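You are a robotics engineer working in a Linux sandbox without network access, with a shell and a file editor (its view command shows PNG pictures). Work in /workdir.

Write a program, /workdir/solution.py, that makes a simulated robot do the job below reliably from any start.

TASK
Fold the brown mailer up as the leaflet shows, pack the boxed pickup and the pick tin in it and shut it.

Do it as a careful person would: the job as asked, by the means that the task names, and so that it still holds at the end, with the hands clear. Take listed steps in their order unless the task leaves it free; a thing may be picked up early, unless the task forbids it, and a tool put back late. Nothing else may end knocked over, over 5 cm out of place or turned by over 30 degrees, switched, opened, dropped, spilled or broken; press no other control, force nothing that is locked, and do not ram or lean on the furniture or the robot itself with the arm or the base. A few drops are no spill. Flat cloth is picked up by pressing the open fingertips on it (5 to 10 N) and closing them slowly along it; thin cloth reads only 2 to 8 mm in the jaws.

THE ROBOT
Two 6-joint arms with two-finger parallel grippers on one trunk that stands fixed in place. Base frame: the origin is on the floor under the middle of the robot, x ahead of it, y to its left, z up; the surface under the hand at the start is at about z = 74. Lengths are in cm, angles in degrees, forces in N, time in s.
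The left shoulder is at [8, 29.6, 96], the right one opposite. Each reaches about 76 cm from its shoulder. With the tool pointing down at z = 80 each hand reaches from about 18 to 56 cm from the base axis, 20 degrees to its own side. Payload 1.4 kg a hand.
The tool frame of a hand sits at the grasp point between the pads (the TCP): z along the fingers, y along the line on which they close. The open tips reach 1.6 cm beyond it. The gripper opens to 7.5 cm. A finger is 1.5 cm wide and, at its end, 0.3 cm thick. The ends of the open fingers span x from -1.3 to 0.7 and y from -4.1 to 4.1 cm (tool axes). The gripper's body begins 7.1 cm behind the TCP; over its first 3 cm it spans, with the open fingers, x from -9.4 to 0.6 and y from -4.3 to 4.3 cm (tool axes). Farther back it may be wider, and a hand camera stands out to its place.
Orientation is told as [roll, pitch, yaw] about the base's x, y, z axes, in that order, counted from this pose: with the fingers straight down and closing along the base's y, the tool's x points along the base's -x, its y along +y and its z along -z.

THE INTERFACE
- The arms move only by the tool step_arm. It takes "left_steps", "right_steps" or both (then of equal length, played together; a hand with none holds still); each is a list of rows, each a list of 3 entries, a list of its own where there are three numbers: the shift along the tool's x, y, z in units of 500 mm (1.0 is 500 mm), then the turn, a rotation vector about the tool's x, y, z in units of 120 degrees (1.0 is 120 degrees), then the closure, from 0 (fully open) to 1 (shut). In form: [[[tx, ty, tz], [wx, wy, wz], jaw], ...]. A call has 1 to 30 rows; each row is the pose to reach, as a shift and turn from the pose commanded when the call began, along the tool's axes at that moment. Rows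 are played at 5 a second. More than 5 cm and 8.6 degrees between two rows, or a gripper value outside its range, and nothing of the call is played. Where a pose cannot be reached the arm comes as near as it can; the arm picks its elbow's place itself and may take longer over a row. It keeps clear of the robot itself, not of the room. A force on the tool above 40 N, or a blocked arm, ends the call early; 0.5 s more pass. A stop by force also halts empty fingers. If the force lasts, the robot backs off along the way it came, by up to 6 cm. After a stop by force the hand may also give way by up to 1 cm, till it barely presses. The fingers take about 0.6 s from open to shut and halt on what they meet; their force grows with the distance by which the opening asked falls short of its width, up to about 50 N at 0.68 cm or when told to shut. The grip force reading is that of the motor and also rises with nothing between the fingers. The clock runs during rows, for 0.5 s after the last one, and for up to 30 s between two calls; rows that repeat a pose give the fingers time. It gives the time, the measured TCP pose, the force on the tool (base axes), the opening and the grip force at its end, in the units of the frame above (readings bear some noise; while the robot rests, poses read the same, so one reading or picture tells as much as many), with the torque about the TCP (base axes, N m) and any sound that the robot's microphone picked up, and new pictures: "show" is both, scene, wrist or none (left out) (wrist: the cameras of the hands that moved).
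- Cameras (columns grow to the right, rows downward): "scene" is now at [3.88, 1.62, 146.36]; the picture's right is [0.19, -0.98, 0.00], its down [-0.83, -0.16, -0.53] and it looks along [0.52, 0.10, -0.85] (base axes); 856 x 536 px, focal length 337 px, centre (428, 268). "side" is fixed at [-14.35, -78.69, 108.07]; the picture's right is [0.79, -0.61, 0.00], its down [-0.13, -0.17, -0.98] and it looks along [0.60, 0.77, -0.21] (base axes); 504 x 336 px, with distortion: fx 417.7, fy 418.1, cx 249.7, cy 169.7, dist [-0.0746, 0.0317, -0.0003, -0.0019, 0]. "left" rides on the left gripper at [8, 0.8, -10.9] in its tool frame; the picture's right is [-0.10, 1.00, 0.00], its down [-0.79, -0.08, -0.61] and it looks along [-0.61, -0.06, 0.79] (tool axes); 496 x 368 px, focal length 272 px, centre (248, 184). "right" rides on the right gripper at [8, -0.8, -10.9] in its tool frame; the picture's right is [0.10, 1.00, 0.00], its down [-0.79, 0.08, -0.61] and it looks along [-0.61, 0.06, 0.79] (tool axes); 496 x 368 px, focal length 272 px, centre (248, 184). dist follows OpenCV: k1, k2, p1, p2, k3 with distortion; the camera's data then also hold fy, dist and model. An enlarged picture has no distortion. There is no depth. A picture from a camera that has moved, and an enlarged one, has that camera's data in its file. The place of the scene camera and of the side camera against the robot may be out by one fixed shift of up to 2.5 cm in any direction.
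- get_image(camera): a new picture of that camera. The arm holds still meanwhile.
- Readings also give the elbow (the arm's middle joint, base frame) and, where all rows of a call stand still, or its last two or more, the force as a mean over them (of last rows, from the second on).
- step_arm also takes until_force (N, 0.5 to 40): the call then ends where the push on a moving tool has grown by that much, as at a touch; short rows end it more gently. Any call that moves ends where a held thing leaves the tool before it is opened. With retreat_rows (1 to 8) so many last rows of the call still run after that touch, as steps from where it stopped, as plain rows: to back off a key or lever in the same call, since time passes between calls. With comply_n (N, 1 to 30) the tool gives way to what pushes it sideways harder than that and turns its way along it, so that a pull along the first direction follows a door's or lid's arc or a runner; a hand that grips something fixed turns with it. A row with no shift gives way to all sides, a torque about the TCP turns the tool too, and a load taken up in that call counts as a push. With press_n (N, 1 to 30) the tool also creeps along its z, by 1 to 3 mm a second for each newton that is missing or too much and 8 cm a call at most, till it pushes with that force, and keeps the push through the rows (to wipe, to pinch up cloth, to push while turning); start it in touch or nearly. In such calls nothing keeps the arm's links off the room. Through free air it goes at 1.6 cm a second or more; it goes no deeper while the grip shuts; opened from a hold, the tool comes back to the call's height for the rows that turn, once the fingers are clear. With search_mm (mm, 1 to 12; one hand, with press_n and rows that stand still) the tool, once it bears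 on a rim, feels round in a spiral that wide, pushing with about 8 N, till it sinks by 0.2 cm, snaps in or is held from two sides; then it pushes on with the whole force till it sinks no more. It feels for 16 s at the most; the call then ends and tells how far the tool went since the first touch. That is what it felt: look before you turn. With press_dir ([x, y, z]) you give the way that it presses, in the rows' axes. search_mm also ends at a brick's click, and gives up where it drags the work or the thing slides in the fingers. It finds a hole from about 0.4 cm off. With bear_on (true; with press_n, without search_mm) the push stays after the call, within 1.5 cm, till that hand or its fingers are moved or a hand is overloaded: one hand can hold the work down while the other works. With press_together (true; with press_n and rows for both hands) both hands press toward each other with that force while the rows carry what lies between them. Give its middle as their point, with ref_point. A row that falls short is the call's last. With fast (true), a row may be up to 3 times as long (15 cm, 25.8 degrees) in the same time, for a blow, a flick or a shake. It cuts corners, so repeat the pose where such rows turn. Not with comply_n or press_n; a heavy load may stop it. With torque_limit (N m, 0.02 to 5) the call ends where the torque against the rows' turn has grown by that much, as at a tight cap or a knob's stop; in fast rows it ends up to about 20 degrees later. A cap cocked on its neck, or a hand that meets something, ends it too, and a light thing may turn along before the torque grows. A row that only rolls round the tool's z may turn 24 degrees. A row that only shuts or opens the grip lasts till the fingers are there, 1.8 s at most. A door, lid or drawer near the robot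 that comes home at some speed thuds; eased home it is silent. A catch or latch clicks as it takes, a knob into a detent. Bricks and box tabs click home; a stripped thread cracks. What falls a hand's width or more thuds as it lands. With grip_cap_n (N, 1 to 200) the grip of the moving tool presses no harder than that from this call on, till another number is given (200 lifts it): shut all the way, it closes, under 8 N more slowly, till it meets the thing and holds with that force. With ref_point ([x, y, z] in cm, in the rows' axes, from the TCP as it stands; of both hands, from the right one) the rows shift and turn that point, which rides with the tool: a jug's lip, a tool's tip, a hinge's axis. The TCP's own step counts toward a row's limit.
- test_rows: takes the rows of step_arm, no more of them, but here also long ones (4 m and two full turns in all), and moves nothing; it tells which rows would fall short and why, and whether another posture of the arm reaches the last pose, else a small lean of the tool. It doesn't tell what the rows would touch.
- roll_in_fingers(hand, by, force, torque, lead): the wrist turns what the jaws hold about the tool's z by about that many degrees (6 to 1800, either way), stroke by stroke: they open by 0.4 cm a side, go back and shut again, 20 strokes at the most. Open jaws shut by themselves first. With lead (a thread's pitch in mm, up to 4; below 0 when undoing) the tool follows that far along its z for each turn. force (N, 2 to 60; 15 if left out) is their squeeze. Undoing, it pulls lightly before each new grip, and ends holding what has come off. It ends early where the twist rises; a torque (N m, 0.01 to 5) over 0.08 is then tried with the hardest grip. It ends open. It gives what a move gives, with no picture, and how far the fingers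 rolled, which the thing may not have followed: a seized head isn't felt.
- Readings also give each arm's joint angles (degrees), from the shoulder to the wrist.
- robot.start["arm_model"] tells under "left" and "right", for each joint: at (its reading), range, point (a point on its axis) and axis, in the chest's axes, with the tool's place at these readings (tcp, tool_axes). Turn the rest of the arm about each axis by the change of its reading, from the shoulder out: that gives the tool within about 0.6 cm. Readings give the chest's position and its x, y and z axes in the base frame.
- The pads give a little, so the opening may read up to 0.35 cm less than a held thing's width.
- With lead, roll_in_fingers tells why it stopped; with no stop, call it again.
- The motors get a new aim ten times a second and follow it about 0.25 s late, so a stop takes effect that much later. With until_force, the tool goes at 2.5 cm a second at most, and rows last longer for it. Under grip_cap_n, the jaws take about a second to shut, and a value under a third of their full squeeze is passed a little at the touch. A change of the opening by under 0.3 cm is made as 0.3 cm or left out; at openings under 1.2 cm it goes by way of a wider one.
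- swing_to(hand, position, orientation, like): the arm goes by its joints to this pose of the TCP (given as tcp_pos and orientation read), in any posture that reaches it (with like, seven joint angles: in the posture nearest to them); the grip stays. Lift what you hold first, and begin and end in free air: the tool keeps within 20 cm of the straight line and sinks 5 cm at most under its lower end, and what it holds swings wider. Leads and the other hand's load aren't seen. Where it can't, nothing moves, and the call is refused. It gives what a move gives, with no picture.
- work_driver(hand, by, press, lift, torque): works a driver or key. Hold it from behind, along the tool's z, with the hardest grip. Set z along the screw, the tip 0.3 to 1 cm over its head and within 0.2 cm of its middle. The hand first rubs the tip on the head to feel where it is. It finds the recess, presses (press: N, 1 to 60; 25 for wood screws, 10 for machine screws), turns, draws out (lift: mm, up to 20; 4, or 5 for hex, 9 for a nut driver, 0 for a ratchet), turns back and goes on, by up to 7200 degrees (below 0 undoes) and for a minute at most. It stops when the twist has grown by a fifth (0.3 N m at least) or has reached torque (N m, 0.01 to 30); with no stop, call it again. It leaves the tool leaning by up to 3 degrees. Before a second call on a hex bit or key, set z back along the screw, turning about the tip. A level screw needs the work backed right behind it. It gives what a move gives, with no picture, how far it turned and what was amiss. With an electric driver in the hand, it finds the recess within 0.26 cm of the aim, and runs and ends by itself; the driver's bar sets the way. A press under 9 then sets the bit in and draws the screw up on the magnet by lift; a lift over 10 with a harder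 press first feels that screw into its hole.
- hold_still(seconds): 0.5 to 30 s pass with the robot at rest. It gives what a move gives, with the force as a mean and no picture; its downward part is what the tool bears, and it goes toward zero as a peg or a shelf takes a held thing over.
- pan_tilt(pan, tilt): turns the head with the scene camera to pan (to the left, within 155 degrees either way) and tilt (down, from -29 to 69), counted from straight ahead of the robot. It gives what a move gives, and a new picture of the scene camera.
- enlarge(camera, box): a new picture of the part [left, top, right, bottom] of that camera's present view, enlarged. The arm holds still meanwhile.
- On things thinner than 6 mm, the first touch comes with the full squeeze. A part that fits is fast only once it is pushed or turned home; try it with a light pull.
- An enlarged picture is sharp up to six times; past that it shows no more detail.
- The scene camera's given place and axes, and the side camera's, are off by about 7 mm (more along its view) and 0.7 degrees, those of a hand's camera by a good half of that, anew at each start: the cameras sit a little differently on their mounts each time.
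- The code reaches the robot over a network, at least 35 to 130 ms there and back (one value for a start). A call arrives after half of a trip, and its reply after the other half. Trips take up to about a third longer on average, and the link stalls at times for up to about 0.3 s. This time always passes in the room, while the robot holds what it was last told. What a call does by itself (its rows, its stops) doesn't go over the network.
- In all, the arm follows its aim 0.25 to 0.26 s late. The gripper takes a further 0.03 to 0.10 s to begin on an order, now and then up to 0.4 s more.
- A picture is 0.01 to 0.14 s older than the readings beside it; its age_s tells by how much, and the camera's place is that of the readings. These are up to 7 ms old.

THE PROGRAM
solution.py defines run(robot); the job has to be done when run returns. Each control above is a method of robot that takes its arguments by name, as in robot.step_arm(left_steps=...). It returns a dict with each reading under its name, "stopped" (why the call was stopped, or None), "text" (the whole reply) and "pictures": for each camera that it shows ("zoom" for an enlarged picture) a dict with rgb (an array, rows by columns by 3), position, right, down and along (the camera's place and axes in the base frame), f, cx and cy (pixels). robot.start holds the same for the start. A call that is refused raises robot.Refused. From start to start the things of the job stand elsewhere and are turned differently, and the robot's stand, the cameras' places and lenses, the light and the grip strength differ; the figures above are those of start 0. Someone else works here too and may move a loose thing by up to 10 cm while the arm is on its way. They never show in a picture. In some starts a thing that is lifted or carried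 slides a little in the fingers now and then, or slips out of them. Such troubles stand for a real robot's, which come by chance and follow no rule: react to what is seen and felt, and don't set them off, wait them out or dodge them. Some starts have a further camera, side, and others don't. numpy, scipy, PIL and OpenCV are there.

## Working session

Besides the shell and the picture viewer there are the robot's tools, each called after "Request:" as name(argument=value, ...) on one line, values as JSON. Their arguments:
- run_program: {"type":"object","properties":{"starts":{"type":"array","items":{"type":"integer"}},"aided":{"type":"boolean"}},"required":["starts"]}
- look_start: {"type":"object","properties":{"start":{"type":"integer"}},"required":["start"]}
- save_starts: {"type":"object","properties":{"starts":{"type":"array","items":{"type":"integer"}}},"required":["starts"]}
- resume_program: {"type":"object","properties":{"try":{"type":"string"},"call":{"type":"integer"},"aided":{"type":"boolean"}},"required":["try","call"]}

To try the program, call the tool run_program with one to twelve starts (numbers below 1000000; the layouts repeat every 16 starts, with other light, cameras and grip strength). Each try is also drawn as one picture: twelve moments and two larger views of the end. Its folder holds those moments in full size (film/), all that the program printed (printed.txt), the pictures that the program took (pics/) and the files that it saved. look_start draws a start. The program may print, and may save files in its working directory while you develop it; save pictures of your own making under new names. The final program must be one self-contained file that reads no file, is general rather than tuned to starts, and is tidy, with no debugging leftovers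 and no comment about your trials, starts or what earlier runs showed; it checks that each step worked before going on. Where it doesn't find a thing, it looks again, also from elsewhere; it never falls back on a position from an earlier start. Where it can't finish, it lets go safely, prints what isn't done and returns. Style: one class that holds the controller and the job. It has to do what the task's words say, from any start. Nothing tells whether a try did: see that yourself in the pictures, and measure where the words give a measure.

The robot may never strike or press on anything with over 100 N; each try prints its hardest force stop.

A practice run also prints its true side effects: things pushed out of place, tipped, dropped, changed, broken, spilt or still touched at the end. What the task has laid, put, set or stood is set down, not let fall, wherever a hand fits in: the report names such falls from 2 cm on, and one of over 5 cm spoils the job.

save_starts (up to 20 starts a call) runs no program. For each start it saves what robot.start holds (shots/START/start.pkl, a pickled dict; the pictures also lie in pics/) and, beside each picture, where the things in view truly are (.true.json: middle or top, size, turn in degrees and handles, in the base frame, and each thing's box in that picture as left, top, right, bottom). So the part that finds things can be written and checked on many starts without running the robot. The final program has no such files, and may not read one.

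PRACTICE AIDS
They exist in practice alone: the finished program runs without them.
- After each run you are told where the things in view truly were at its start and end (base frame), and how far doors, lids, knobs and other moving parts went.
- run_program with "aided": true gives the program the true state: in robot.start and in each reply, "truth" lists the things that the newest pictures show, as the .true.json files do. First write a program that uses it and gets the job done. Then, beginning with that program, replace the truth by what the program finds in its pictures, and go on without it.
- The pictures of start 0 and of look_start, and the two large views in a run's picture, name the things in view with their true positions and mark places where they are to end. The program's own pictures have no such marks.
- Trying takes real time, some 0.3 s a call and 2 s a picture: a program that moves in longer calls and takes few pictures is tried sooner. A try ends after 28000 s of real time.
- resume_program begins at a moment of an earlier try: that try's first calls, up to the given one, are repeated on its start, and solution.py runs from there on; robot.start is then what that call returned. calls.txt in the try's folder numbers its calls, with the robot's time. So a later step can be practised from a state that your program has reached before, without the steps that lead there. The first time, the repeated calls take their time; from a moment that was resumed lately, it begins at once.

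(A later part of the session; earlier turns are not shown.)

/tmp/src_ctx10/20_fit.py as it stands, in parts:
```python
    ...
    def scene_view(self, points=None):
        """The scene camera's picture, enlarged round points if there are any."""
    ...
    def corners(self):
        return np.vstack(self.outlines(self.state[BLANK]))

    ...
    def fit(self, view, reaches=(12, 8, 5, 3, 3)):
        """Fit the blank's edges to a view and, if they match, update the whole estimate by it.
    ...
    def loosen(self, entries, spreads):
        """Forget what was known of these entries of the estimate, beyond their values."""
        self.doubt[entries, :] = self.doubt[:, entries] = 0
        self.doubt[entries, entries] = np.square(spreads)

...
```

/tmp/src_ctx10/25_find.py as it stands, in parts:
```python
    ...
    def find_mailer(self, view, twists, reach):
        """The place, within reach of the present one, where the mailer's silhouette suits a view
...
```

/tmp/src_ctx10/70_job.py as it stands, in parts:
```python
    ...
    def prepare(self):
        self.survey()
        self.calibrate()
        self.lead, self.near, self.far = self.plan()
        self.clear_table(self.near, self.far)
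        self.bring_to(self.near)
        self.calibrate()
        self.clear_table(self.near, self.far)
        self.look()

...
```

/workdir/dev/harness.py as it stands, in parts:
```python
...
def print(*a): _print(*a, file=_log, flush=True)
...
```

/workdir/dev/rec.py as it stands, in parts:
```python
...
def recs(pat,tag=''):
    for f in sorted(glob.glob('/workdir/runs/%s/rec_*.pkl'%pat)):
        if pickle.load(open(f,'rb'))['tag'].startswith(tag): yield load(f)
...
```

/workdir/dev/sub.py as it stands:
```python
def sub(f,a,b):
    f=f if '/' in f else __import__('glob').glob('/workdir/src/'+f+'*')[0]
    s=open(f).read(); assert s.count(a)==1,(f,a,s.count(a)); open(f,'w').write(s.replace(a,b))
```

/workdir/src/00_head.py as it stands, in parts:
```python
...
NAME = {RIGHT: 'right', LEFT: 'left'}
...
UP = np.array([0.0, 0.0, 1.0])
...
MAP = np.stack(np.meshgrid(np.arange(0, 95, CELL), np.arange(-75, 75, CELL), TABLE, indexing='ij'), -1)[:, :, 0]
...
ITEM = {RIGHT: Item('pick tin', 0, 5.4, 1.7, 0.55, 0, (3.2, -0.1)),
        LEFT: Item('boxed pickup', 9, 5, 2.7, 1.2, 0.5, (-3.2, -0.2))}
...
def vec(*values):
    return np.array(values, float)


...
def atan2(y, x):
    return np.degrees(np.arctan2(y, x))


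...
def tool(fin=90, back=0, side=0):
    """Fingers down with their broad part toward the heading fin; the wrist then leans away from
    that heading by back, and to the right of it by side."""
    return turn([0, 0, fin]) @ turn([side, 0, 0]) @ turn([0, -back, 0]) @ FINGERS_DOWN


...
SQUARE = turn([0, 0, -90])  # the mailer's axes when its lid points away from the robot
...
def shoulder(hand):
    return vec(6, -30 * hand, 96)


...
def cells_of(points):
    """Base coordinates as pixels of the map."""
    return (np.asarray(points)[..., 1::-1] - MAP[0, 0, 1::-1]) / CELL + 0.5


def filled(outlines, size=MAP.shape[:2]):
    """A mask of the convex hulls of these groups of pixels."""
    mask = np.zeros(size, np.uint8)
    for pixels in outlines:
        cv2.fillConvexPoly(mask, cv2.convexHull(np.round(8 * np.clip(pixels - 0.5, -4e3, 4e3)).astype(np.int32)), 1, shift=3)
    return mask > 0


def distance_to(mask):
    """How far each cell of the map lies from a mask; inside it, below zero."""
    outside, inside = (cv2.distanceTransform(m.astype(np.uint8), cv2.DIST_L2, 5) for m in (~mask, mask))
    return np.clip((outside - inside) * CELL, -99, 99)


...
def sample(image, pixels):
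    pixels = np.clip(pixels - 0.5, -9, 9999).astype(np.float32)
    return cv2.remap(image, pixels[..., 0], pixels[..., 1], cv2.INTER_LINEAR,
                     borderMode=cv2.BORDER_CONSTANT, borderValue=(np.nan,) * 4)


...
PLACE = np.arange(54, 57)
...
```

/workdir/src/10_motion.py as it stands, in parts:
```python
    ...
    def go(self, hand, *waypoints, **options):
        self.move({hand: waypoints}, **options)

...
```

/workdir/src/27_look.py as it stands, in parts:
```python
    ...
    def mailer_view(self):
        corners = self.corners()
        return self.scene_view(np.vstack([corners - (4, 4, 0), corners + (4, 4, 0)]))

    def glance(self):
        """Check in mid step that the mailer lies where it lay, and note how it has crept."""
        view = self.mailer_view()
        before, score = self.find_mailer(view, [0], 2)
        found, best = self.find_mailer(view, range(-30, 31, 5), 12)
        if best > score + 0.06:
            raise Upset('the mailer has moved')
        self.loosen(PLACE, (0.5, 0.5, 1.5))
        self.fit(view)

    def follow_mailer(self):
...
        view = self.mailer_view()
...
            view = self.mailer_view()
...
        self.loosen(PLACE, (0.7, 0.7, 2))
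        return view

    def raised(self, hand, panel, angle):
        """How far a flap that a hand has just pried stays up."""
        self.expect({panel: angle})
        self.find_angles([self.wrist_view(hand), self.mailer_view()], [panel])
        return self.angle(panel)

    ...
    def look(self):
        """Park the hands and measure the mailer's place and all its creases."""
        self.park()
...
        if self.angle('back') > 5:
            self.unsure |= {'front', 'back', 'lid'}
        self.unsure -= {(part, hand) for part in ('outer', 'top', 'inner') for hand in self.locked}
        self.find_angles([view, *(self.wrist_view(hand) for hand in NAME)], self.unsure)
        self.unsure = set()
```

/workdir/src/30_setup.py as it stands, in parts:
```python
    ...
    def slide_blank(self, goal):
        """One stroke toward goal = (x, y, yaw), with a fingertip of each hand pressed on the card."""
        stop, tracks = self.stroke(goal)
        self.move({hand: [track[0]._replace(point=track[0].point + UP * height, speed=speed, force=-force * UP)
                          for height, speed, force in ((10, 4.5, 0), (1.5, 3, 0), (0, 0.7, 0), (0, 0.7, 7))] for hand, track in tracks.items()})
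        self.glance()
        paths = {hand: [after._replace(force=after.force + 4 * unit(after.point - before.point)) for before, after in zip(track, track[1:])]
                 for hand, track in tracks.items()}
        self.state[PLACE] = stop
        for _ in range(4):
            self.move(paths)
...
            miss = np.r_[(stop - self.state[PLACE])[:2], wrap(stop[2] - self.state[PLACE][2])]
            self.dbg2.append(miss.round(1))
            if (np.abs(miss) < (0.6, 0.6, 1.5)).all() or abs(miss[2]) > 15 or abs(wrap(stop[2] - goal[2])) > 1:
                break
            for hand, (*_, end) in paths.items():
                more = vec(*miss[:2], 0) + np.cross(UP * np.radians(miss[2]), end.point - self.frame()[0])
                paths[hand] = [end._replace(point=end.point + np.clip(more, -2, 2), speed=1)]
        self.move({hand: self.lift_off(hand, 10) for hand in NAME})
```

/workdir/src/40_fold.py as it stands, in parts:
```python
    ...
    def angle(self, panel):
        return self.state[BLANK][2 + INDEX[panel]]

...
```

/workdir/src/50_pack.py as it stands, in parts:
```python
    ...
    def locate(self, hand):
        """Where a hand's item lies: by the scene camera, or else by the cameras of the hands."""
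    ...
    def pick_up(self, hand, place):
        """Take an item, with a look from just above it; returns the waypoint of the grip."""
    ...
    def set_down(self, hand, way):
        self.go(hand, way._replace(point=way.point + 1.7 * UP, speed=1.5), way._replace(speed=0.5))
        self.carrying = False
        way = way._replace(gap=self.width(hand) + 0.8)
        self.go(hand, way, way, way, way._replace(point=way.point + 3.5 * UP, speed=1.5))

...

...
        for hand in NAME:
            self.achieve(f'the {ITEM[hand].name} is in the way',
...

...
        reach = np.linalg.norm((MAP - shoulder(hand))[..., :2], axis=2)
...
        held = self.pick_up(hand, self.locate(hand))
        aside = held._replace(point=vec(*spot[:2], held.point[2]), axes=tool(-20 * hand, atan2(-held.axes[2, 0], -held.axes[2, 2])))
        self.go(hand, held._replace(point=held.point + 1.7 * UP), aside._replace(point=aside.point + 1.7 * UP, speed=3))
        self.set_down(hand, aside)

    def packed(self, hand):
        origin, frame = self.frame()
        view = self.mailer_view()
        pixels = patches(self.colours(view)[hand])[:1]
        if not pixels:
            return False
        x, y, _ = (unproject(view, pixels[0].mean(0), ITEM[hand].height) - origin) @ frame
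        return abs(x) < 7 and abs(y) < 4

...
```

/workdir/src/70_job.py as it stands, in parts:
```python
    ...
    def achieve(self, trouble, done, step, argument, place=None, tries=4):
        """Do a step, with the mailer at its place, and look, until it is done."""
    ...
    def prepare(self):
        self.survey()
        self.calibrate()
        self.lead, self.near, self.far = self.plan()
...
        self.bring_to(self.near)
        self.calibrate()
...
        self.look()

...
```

```bash
cd /workdir && python3 - <<'EOF'
import sys; sys.path.insert(0,'dev')
from sub import sub
sub('10',"r' hand out of reach.*?row (\\d+).*?short by ([\\d.]+) cm and ([\\d.]+)'","r' hand .*?\\(row (\\d+).*?short by ([\\d.]+) cm and ([\\d.]+)'")
s=open('src/50_pack.py').read()
a=s.index("    def clear_table("); b=s.index("    def packed(")
s=s[:a]+'''    def leeway(self, hand):
        """For each cell of the map, how far an item there keeps from the room that the folding needs."""
        work = [vec(*place[:2], 0) + SQUARE @ (x, y, 0) for place in (self.near, self.far) for x in (-33, 33) for y in (-20, 32)]
        return distance_to(filled([cells_of(np.vstack([work, self.corners()]))])) - ITEM[hand].length / 2 - 3

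    def clear_table(self):
        for hand in NAME:
            self.achieve(f'the {ITEM[hand].name} is in the way',
                         lambda: sample(self.leeway(hand), cells_of(self.locate(hand)[:2])[None, None]) > 0, self.set_aside, hand)

    def set_aside(self, hand):
        reach = np.linalg.norm((MAP - shoulder(hand))[..., :2], axis=2)
        lacks = 2 - self.leeway(hand), 6 - self.support, 9 - self.clearing, reach - 50, 32 - MAP[..., 0]
        costs = np.linalg.norm(MAP[..., :2] - (42, self.near[1] - 40 * hand), axis=2) + 10 * np.maximum(lacks, 0).sum(0)
        spot = MAP.reshape(-1, 3)[costs.argmin()]
        held = self.pick_up(hand, self.locate(hand))
        aside = held._replace(point=vec(*spot[:2], held.point[2]), axes=tool(-20 * hand, atan2(-held.axes[2, 0], -held.axes[2, 2])))
        self.go(hand, held._replace(point=held.point + 1.7 * UP), aside._replace(point=aside.point + 1.7 * UP, speed=3))
        self.set_down(hand, aside)

'''+s[b:]
open('src/50_pack.py','w').write(s)
s=open('src/70_job.py').read().replace("self.clear_table(self.near, self.far)","self.clear_table()"); open('src/70_job.py','w').write(s)
# wider search
s=open('src/27_look.py').read()
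a=s.index("    def follow_mailer("); b=s.index("    def raised(")
s=s[:a]+'''    def follow_mailer(self):
        """Find the mailer's place anew, farther afield if it isn't about where it was; returns the view that showed it."""
        view = self.mailer_view()
        place, score = self.find_mailer(view, range(-30, 31, 3), 14)
        self.dbg3 = score
        if score < 0.45 or np.linalg.norm((place - self.state[PLACE])[:2]) > 4:
            self.state[PLACE], _ = self.find_mailer(self.scene_view(), range(0, 360, 5), 20)
            view = self.mailer_view()
            place, _ = self.find_mailer(view, range(-9, 10, 3), 4)
        self.state[PLACE] = place
        self.loosen(PLACE, (0.7, 0.7, 2))
        return view

'''+s[b:]
open('src/27_look.py','w').write(s)
sub('27','''        view = self.mailer_view()
        self.state[PLACE], _ = self.find_mailer(view, range(-30, 31, 3), 14)
        self.loosen(PLACE, (0.7, 0.7, 2))
        if self.angle('back') > 5:''','''        view = self.follow_mailer()
        if self.angle('back') > 5:''')
sub('30',"            self.follow_mailer()\n","            self.fit(self.follow_mailer())\n")
EOF
python3 - <<'EOF'
exec(open('/workdir/dev/rec.py').read())
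for run in ('094_start2','094_start5','094_start8'):
  out=[]
  for d,r in recs(run,'look'):
    v=r['views'][0]
    for n,a in r['angles'].items(): pass
    p,sc=d.find_mailer(v,range(-30,31,3),14); out.append('%s %.2f'%(r['tag'][5:][-7:],sc))
  print(run,*out,sep=', ')
EOF
```

```text
094_start2, _asideR 0.80, _asideL 0.80, e_blank 0.80, _asideL 0.83, e_backR 0.74, e_blank 0.80, e_backR 0.90, _frontR 0.92, d_earsR 0.87, d_earsL 0.76, d_sideR 0.93, d_sideL 0.90, packR 0.89, packL 0.90, d_tuckR 0.86, d_wingR 0.85, d_wingL 0.85, ut_lidR 0.90
094_start5, _asideR 0.93, _asideL 0.92, e_blank 0.72, _asideL 0.75, e_backL 0.70, e_backL 0.68, _frontL 0.83, d_earsL 0.83, d_earsL 0.86, d_earsR 0.64, d_earsR 0.85
094_start8, _asideR 0.81, e_blank 0.78, _asideL 0.80, e_backR 0.73, e_blank 0.78, e_backR 0.79, _frontR 0.80, d_earsR 0.79, d_earsR 0.82, d_earsL 0.70, d_sideR 0.89, d_sideL 0.73, d_sideL 0.58, packR 0.74, packR 0.77, packL 0.75, d_tuckR 0.72, d_tuckR 0.79
```

```bash
cd /workdir && wc -l src/* && cat dev/mk && cat dev/full.py && cat dev/harness.py && cat dev/job.py
```

```text
  351 src/00_head.py
  111 src/10_motion.py
  170 src/20_fit.py
   92 src/25_find.py
  101 src/27_look.py
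  136 src/30_setup.py
  279 src/40_fold.py
   89 src/50_pack.py
   90 src/60_close.py
   59 src/70_job.py
   11 src/90_run.py
 1489 total
#!/bin/bash
cd /workdir; cat src/[0-8]*.py dev/harness.py dev/job.py dev/$1.py dev/tail.py > solution.py; python3 -m py_compile solution.py
def run(robot): work(Job(robot))


import pickle, glob, time
np.set_printoptions(precision=2, suppress=True, linewidth=170)
_log = open('log.txt', 'w'); _print = print
def print(*a): _print(*a, file=_log, flush=True)
TRUE = {'front': 'front wall', 'back': 'back wall', 'lid': 'lid', 'tuck': 'tuck flap'}
for _s in NAME:
    for _k, _v in (('front ear', 'front ear'), ('back ear', 'back ear'), ('wing', 'lid wing'), ('outer', 'outer wall'), ('top', 'wall top'), ('inner', 'inner wall')):
        TRUE[_k, _s] = NAME[_s] + ' ' + _v
def short(n): return n if isinstance(n, str) else 'RL'[n[1] < 0] + ''.join(w[0] for w in n[0].split())
class Abort(Exception): pass
class Dev(MailerJob):
    def __init__(s, robot):
        s.T = {}; s.calls = 0; s.nrec = 0; s.fresh = set()
        if 'scene' not in (robot.start.get('pictures') or {}):
            robot.start['pictures'] = {'scene': None}
        super().__init__(robot); s.take(robot.start)
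    def take(s, r):
        for t in r.get('truth') or []: s.T[t['name']] = t; s.fresh.add(t['name'])
    def call(s, control, **k):
        r = super().call(control, **k); s.calls += 1; s.take(r)
        if r.get('stopped'): print('STOP', s.calls, r['stopped'][:90])
        if r.get('sound') or 'click' in r['text'] or 'thud' in r['text']: print('SOUND', s.calls, r.get('sound') or [l for l in r['text'].split('\n') if 'click' in l or 'thud' in l])
        if 'short' in r['text'] and control == 'step_arm': print('SHORT', s.calls, '|'.join(l[:12] + l[l.find('('):][:130] for l in r['text'].split('\n') if 'short' in l))
        if getattr(s, 'strict', 1) and (r.get('stopped') and 'held thing' not in r['stopped'] or ('short' in r['text'] and control == 'step_arm')):
            s.strict = 0; s.peek('abort', NAME); raise Abort
        return r
    def rows_to(s, hand, w):
        rows = super().rows_to(hand, w); sl = [joints_of(hand, p, a) for p, a, g in rows]; q, m = min(sl, key=lambda x: x[1])
        if m < 0: print('IK', s.calls, NAME[hand], 'slack %.0f' % m, q.round())
        return rows
    def ckpt(s, tag):
        print('CKPT', tag, 'call', s.calls, 't=%.0f' % s.reading['clock'])
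        pickle.dump({k: v for k, v in s.__dict__.items() if k != 'robot'}, open('ck_%s.pkl' % tag, 'wb'))
    def restore(s, run, tag):
        rd = s.reading; s.__dict__.update(pickle.load(open(glob.glob('/workdir/runs/%s*/ck_%s.pkl' % (run, tag))[0], 'rb'))); s.reading.update(rd)
    def true_angles(s): return {n: s.T['brown mailer ' + v]['now'] for n, v in TRUE.items() if 'brown mailer ' + v in s.T}
    def tell(s, tag=''):
        m = s.T['brown mailer']
        print('%-10s t=%.0f' % (tag, s.reading['clock']), m['centre'], m['yaw'], m['tilt'],
              ' '.join('%s%s=%.0f' % (short(n), '' if 'brown mailer ' + TRUE[n] in s.fresh else '?', a) for n, a in s.true_angles().items() if abs(a) > .7))
    def peek(s, tag='', hands=()):
        s.fresh = set(); v = s.scene_view(s.frame()[0] + vec([-14, -24, 0], [26, 24, 0], [0, 0, 18])); s.tell(tag)
        for h in hands: s.hand(h)
        return v
    def hand(s, h, tag=''):
        p, R = s.tip(h); rp, rR = s.read_pose(h); cp, cR = s.command[h]; F = s.frame()[1]
        print('   ', tag, NAME[h], 'tip', p, 'lag', (rp + rR @ TIP - cp - cR @ TIP) @ F, 'rot', (turn_of(rR @ cR.T) @ F).round(1), 'F', (vec(*s.reading[NAME[h] + '_wrist_force']) @ F).round(1), 'w', s.width(h))
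    def record(s, tag, views):
        s.nrec += 1
        pickle.dump(dict(tag=tag, state=s.state.copy(), doubt=s.doubt.copy(), T=dict(s.T), angles=s.true_angles(),
                         views=[dict(v, logs=None, rgb=cv2.imencode('.png', v['rgb'])[1]) for v in views]), open('rec_%02d.pkl' % s.nrec, 'wb'))
    def sync(s, tag='', refit=True):
        s.fresh = set(); views = [s.scene_view(s.corners())] + [s.wrist_view(h) for h in NAME]
        for n, a in s.true_angles().items(): s.state[56 + INDEX[n]] = a
        s.record(tag, views); m = s.T['brown mailer']
        if refit:
            s.state[54:57] = s.true_place(); s.loosen(np.arange(54, 57), [.5, .5, 1.5]); s.loosen(np.arange(57, len(s.state)), np.full(17, .5)[:len(s.state) - 57])
            print('    fit', ['%.2f' % s.fit(v) for v in views])
        s.tell(tag)
    def true_place(s):
        m = s.T['brown mailer']; return vec(*m['centre'][:2], m['yaw']) + getattr(s, 'bias', 0)
    def note_bias(s):
        s.bias = 0; s.bias = s.state[54:57] - s.true_place(); print('bias', s.bias)
    def fit_place(s):
        v = s.scene_view(s.corners())
        for n, a in s.true_angles().items(): s.state[56 + INDEX[n]] = a
        if s.T['brown mailer']['tilt'] < 2: s.state[54:57] = s.true_place()
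        s.loosen(np.arange(54, 57), [.5, .5, 1.5]); return s.fit(v)
    def trace(s, hand, path, names, every=1):
        F = s.frame()[1]
        for i in range(0, len(path), every):
            s.go(hand, *path[i:i + every]); s.scene_view(s.corners()); rp, rR = s.read_pose(hand); cp, cR = s.command[hand]; a = s.true_angles()
            print('    %2d' % i, 'tip', s.tip(hand)[0].round(1), 'lag', ((rp + rR @ TIP - cp - cR @ TIP) @ F).round(1), 'F', (vec(*s.reading[NAME[hand] + '_wrist_force']) @ F).round(),
                  ' '.join('%s=%.0f' % (short(n), a.get(n, -999)) for n in names), s.T['brown mailer']['centre'][:2], s.T['brown mailer']['yaw'], s.T['brown mailer']['tilt'])
    def shove(s, h, name, goal):
        t=s.T[name]; c=vec(*t['centre']); fin=wrap(t['yaw']-(45 if h==RIGHT else -45)); fin=(fin+90)%180-90+(45 if h==RIGHT else -45); A=tool(fin); c[2]=TABLE+.8; g=vec(*goal,TABLE+.9)
        s.go(h,Way(c+10*UP,A,OPEN,4.5),Way(c,A,OPEN,2)); s.go(h,*[Way(c,A,0)]*3,grip_cap_n=15); print('w',s.width(h))
        s.go(h,Way(c+1.5*UP,A,0,1),Way(g+1.5*UP,A,0,3),Way(g,A,0,.7)); s.go(h,Way(g,A,OPEN),Way(g,A,OPEN),Way(g+10*UP,A,OPEN),grip_cap_n=200); s.park(h)
    def closeup(s, h, point, half=60):
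        v=s.wrist_view(h); o,F=s.frame(); u=project(v,o+F@vec(*point)); u=np.clip(u,(half,half*.74),(496-half,368-half*.74))
        z=s.view_of(s.call('enlarge',camera=NAME[h],box=[int(u[0]-half),int(u[1]-half*.74),int(u[0]+half),int(u[1]+half*.74)])['pictures']['zoom'],h); s.record('close',[z]); return z

class Job(Dev):
    strict=0; inject=True; stage=''; last={}; bias=0; give_up=2
    def call(s, control, **k):
        r=MailerJob.call(s,control,**k); s.calls+=1; s.take(r)
        if r.get('stopped') and ('held thing' not in r['stopped'] or s.carrying): print('  STOP',s.calls,s.where(),r['stopped'][:70])
        h=re.findall('heard:(.*)',r['text'])
        if h: print('  heard',s.calls,s.where(),h[0][:40])
        if 'out of reach' in r['text'] and control=='step_arm': print('  SHORT',s.calls,s.where(),'|'.join(l[:12]+l[l.find('('):][:100] for l in r['text'].split('\n') if 'short' in l))
        return r
    watch=(); watching=()
    def move(s,paths,**k):
        try: super().move(paths,**k)
        finally:
            w=s.where(2)
            if s.watch and w.split(':')[0] in s.watching: s.show(list(paths)[0])
    split=0
    def go(s,h,*w,**k):
        n=s.split if s.split and s.where().split(':')[0] in s.watching else len(w)
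        for i in range(0,len(w),n): s.move({h:w[i:i+n]},**k)
    def show(s,h):
                w=s.where(); s.fresh=set(); s.scene_view(s.frame()[0]+vec([-12,-22,0],[22,22,0],[0,0,16])); a=s.true_angles(); m=s.T['brown mailer']; F=s.frame()[1]
                o=s.true_place()-s.state[54:57]
                print('  ',s.calls,w[:4]+w[w.find(':'):],'RL'[h<0],s.tip(h)[0].round(1),'F',(vec(*s.reading[NAME[h]+'_wrist_force'])@F).round(),'w',s.width(h),' '.join(('%s=%.1f' if n in('front','back') else '%s=%.0f')%(short(n),a[n]) for n in [n if n in a else (n,s.side) for n in s.watch]),
                      'off %.1f %.1f %.0f'%(*(vec(*o[:2],0)@F)[:2],wrap(o[2])) if max(abs(o[0]),abs(o[1]),abs(wrap(o[2]))/4)>.25 else '','tilt %.0f'%m['tilt'] if m['tilt']>1.5 else '')
                s.ckpt('c%d'%s.calls,0)
    def wait(s,t):
        super().wait(t)
        if s.watch and s.where().split(':')[0] in s.watching: s.show(s.side)
    def where(s,*_):
        import traceback
        f=[x for x in traceback.extract_stack() if x.name not in('where','show','call','move','go','shut','wait','rows_to','<dictcomp>','move_away')][-1]; return '%s:%d'%(f.name,f.lineno)
    def err(s):
        if 'brown mailer' not in s.T: return ''
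        e=s.state[54:57]-s.true_place(); e[2]=wrap(e[2]); return 'err %.1f %.1f %.1f'%tuple(e)
    def survey(s):
        super().survey(); s.record('survey',[s.view_of(s.scene)])
    def calibrate(s):
        super().calibrate(); s.scene_view(s.corners()); s.bias=0; e=s.state[54:57]-s.true_place(); e[2]=wrap(e[2]); s.bias=e
    def plan(s):
        r=super().plan(); print('plan',r[0],r[1][:2],r[2][:2]); return r
    def find_item(s,h,v,*a):
        r=super().find_item(h,v,*a); t=s.T.get(ITEM[h].name)
        if v['hand'] or r is None:
            s.record('item%d'%h,[v]); b=s.bias+np.zeros(3)
            if r is None or t is None or np.abs(r[:2]-t['centre'][:2]-b[:2]).max()>.6: print('  item',h,None if r is None or t is None else vec(*r[:2]-t['centre'][:2]-b[:2],(r[2]-t['yaw']+90)%180-90 if h<0 else 0).round(1),'%.2f'%np.abs(getattr(s,'dbg',9)).mean())
        return r
    def slide_blank(s,*a):
        s.dbg2=[]; super().slide_blank(*a); len(s.dbg2)>2 and print('  miss',*s.dbg2)
    def withdraw(s):
        import sys; print('  upset',sys.exc_info()[1],'w',s.width(1),s.width(-1)); super().withdraw()
    def set_down(s,h,w):
        wd=s.width(h); super().set_down(h,w)
    def glance(s):
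        try: super().glance()
        except Upset: print('  MOVED',s.calls,s.where(),s.err()); raise
        e=s.state[54:57]-s.true_place()
        if s.T['brown mailer']['tilt']<2 and (np.abs(e[:2]).max()>.45 or abs(wrap(e[2]))>1.5): print('  glance',s.calls,s.err())
    def mailer_view(s):
        s.lastview=super().mailer_view(); return s.lastview
    def raised(s,h,p,a):
        s.fresh=set(); r=super().raised(h,p,a); print('  pried',short(p),'%.0f/%.0f'%(r,s.true_angles()[p])); return r
    def refresh(s,panels=TRUE):
        for n in panels:
            if 'brown mailer '+TRUE[n] not in s.fresh and n not in('front','back'): s.scene_view(s.outlines(s.state[BLANK])[INDEX[n]].mean(0)[None])
    def record(s,tag,views):
        super().record(tag,views); f='rec_%02d.pkl'%s.nrec; r=pickle.load(open(f,'rb')); r['fresh']=[n for n in TRUE if 'brown mailer '+TRUE[n] in s.fresh]; r['bias']=s.bias; r['panels']=getattr(s,'panels',()); pickle.dump(r,open(f,'wb'))
    def find_angles(s,views,panels):
        s.refresh(panels); s.panels=set(panels); s.record(('look ' if len(views)>2 else 'raised ')+s.stage,views); super().find_angles(views,panels)
    def look(s):
        s.fresh=set(); super().look(); A=s.true_angles(); m=s.T['brown mailer']; e=s.err(); out=[]
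        for n,a in A.items():
            b=s.angle(n); fresh='brown mailer '+TRUE[n] in s.fresh; off=fresh and abs(a-b)>(12 if 'ear' in n[0] else 3.5)
            if off or abs(b-s.last.get(n,0))>3.5: out.append('%s=%.0f%s'%(short(n),b,'/%.0f!'%a if off else '')); s.last={**s.last,n:b}
        if s.stage[:3]!='set': print('%s %d'%(s.stage,s.calls),'(%.1f %.1f %.0f)'%(*m['centre'][:2],m['yaw']),e if max(abs(float(x))*w for x,w in zip(e.split()[1:],(1,1,.3)))>.35 else '','' if min(s.shares)>.3 else 'fit %s'%vec(*s.shares).round(1),'TILT' if m['tilt']>3 else '',*out)
    def achieve(s,trouble,done,step,a,place=None,tries=4):
        def named(x): s.side=a; s.stage=step.__name__+('RL'[a<0] if isinstance(a,int) else ''); step(x)
        super().achieve(trouble,done,named,a,place,tries=tries if tries>4 else min(tries,s.give_up))
    def ckpt(s,tag,txt=1):
        pickle.dump({k:v for k,v in s.__dict__.items() if k not in('robot','lastview')},open('ck_%s.pkl'%tag,'wb')); txt and _print('CALL',s.calls,file=open('ck_%s.txt'%tag,'w'))
def work(d,first=0,last=99):
    try:
        if not first: d.prepare()
        for i,stage in enumerate(d.stages(),1):
            if first<=i<=last: d.ckpt(str(i)); d.achieve(*stage)
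        last>90 and print('END',d.calls,[d.T[i.name]['centre'] for i in ITEM.values()])
    except (Unfinished,Upset) as t:
        print('NOT DONE',t); raise Abort
```

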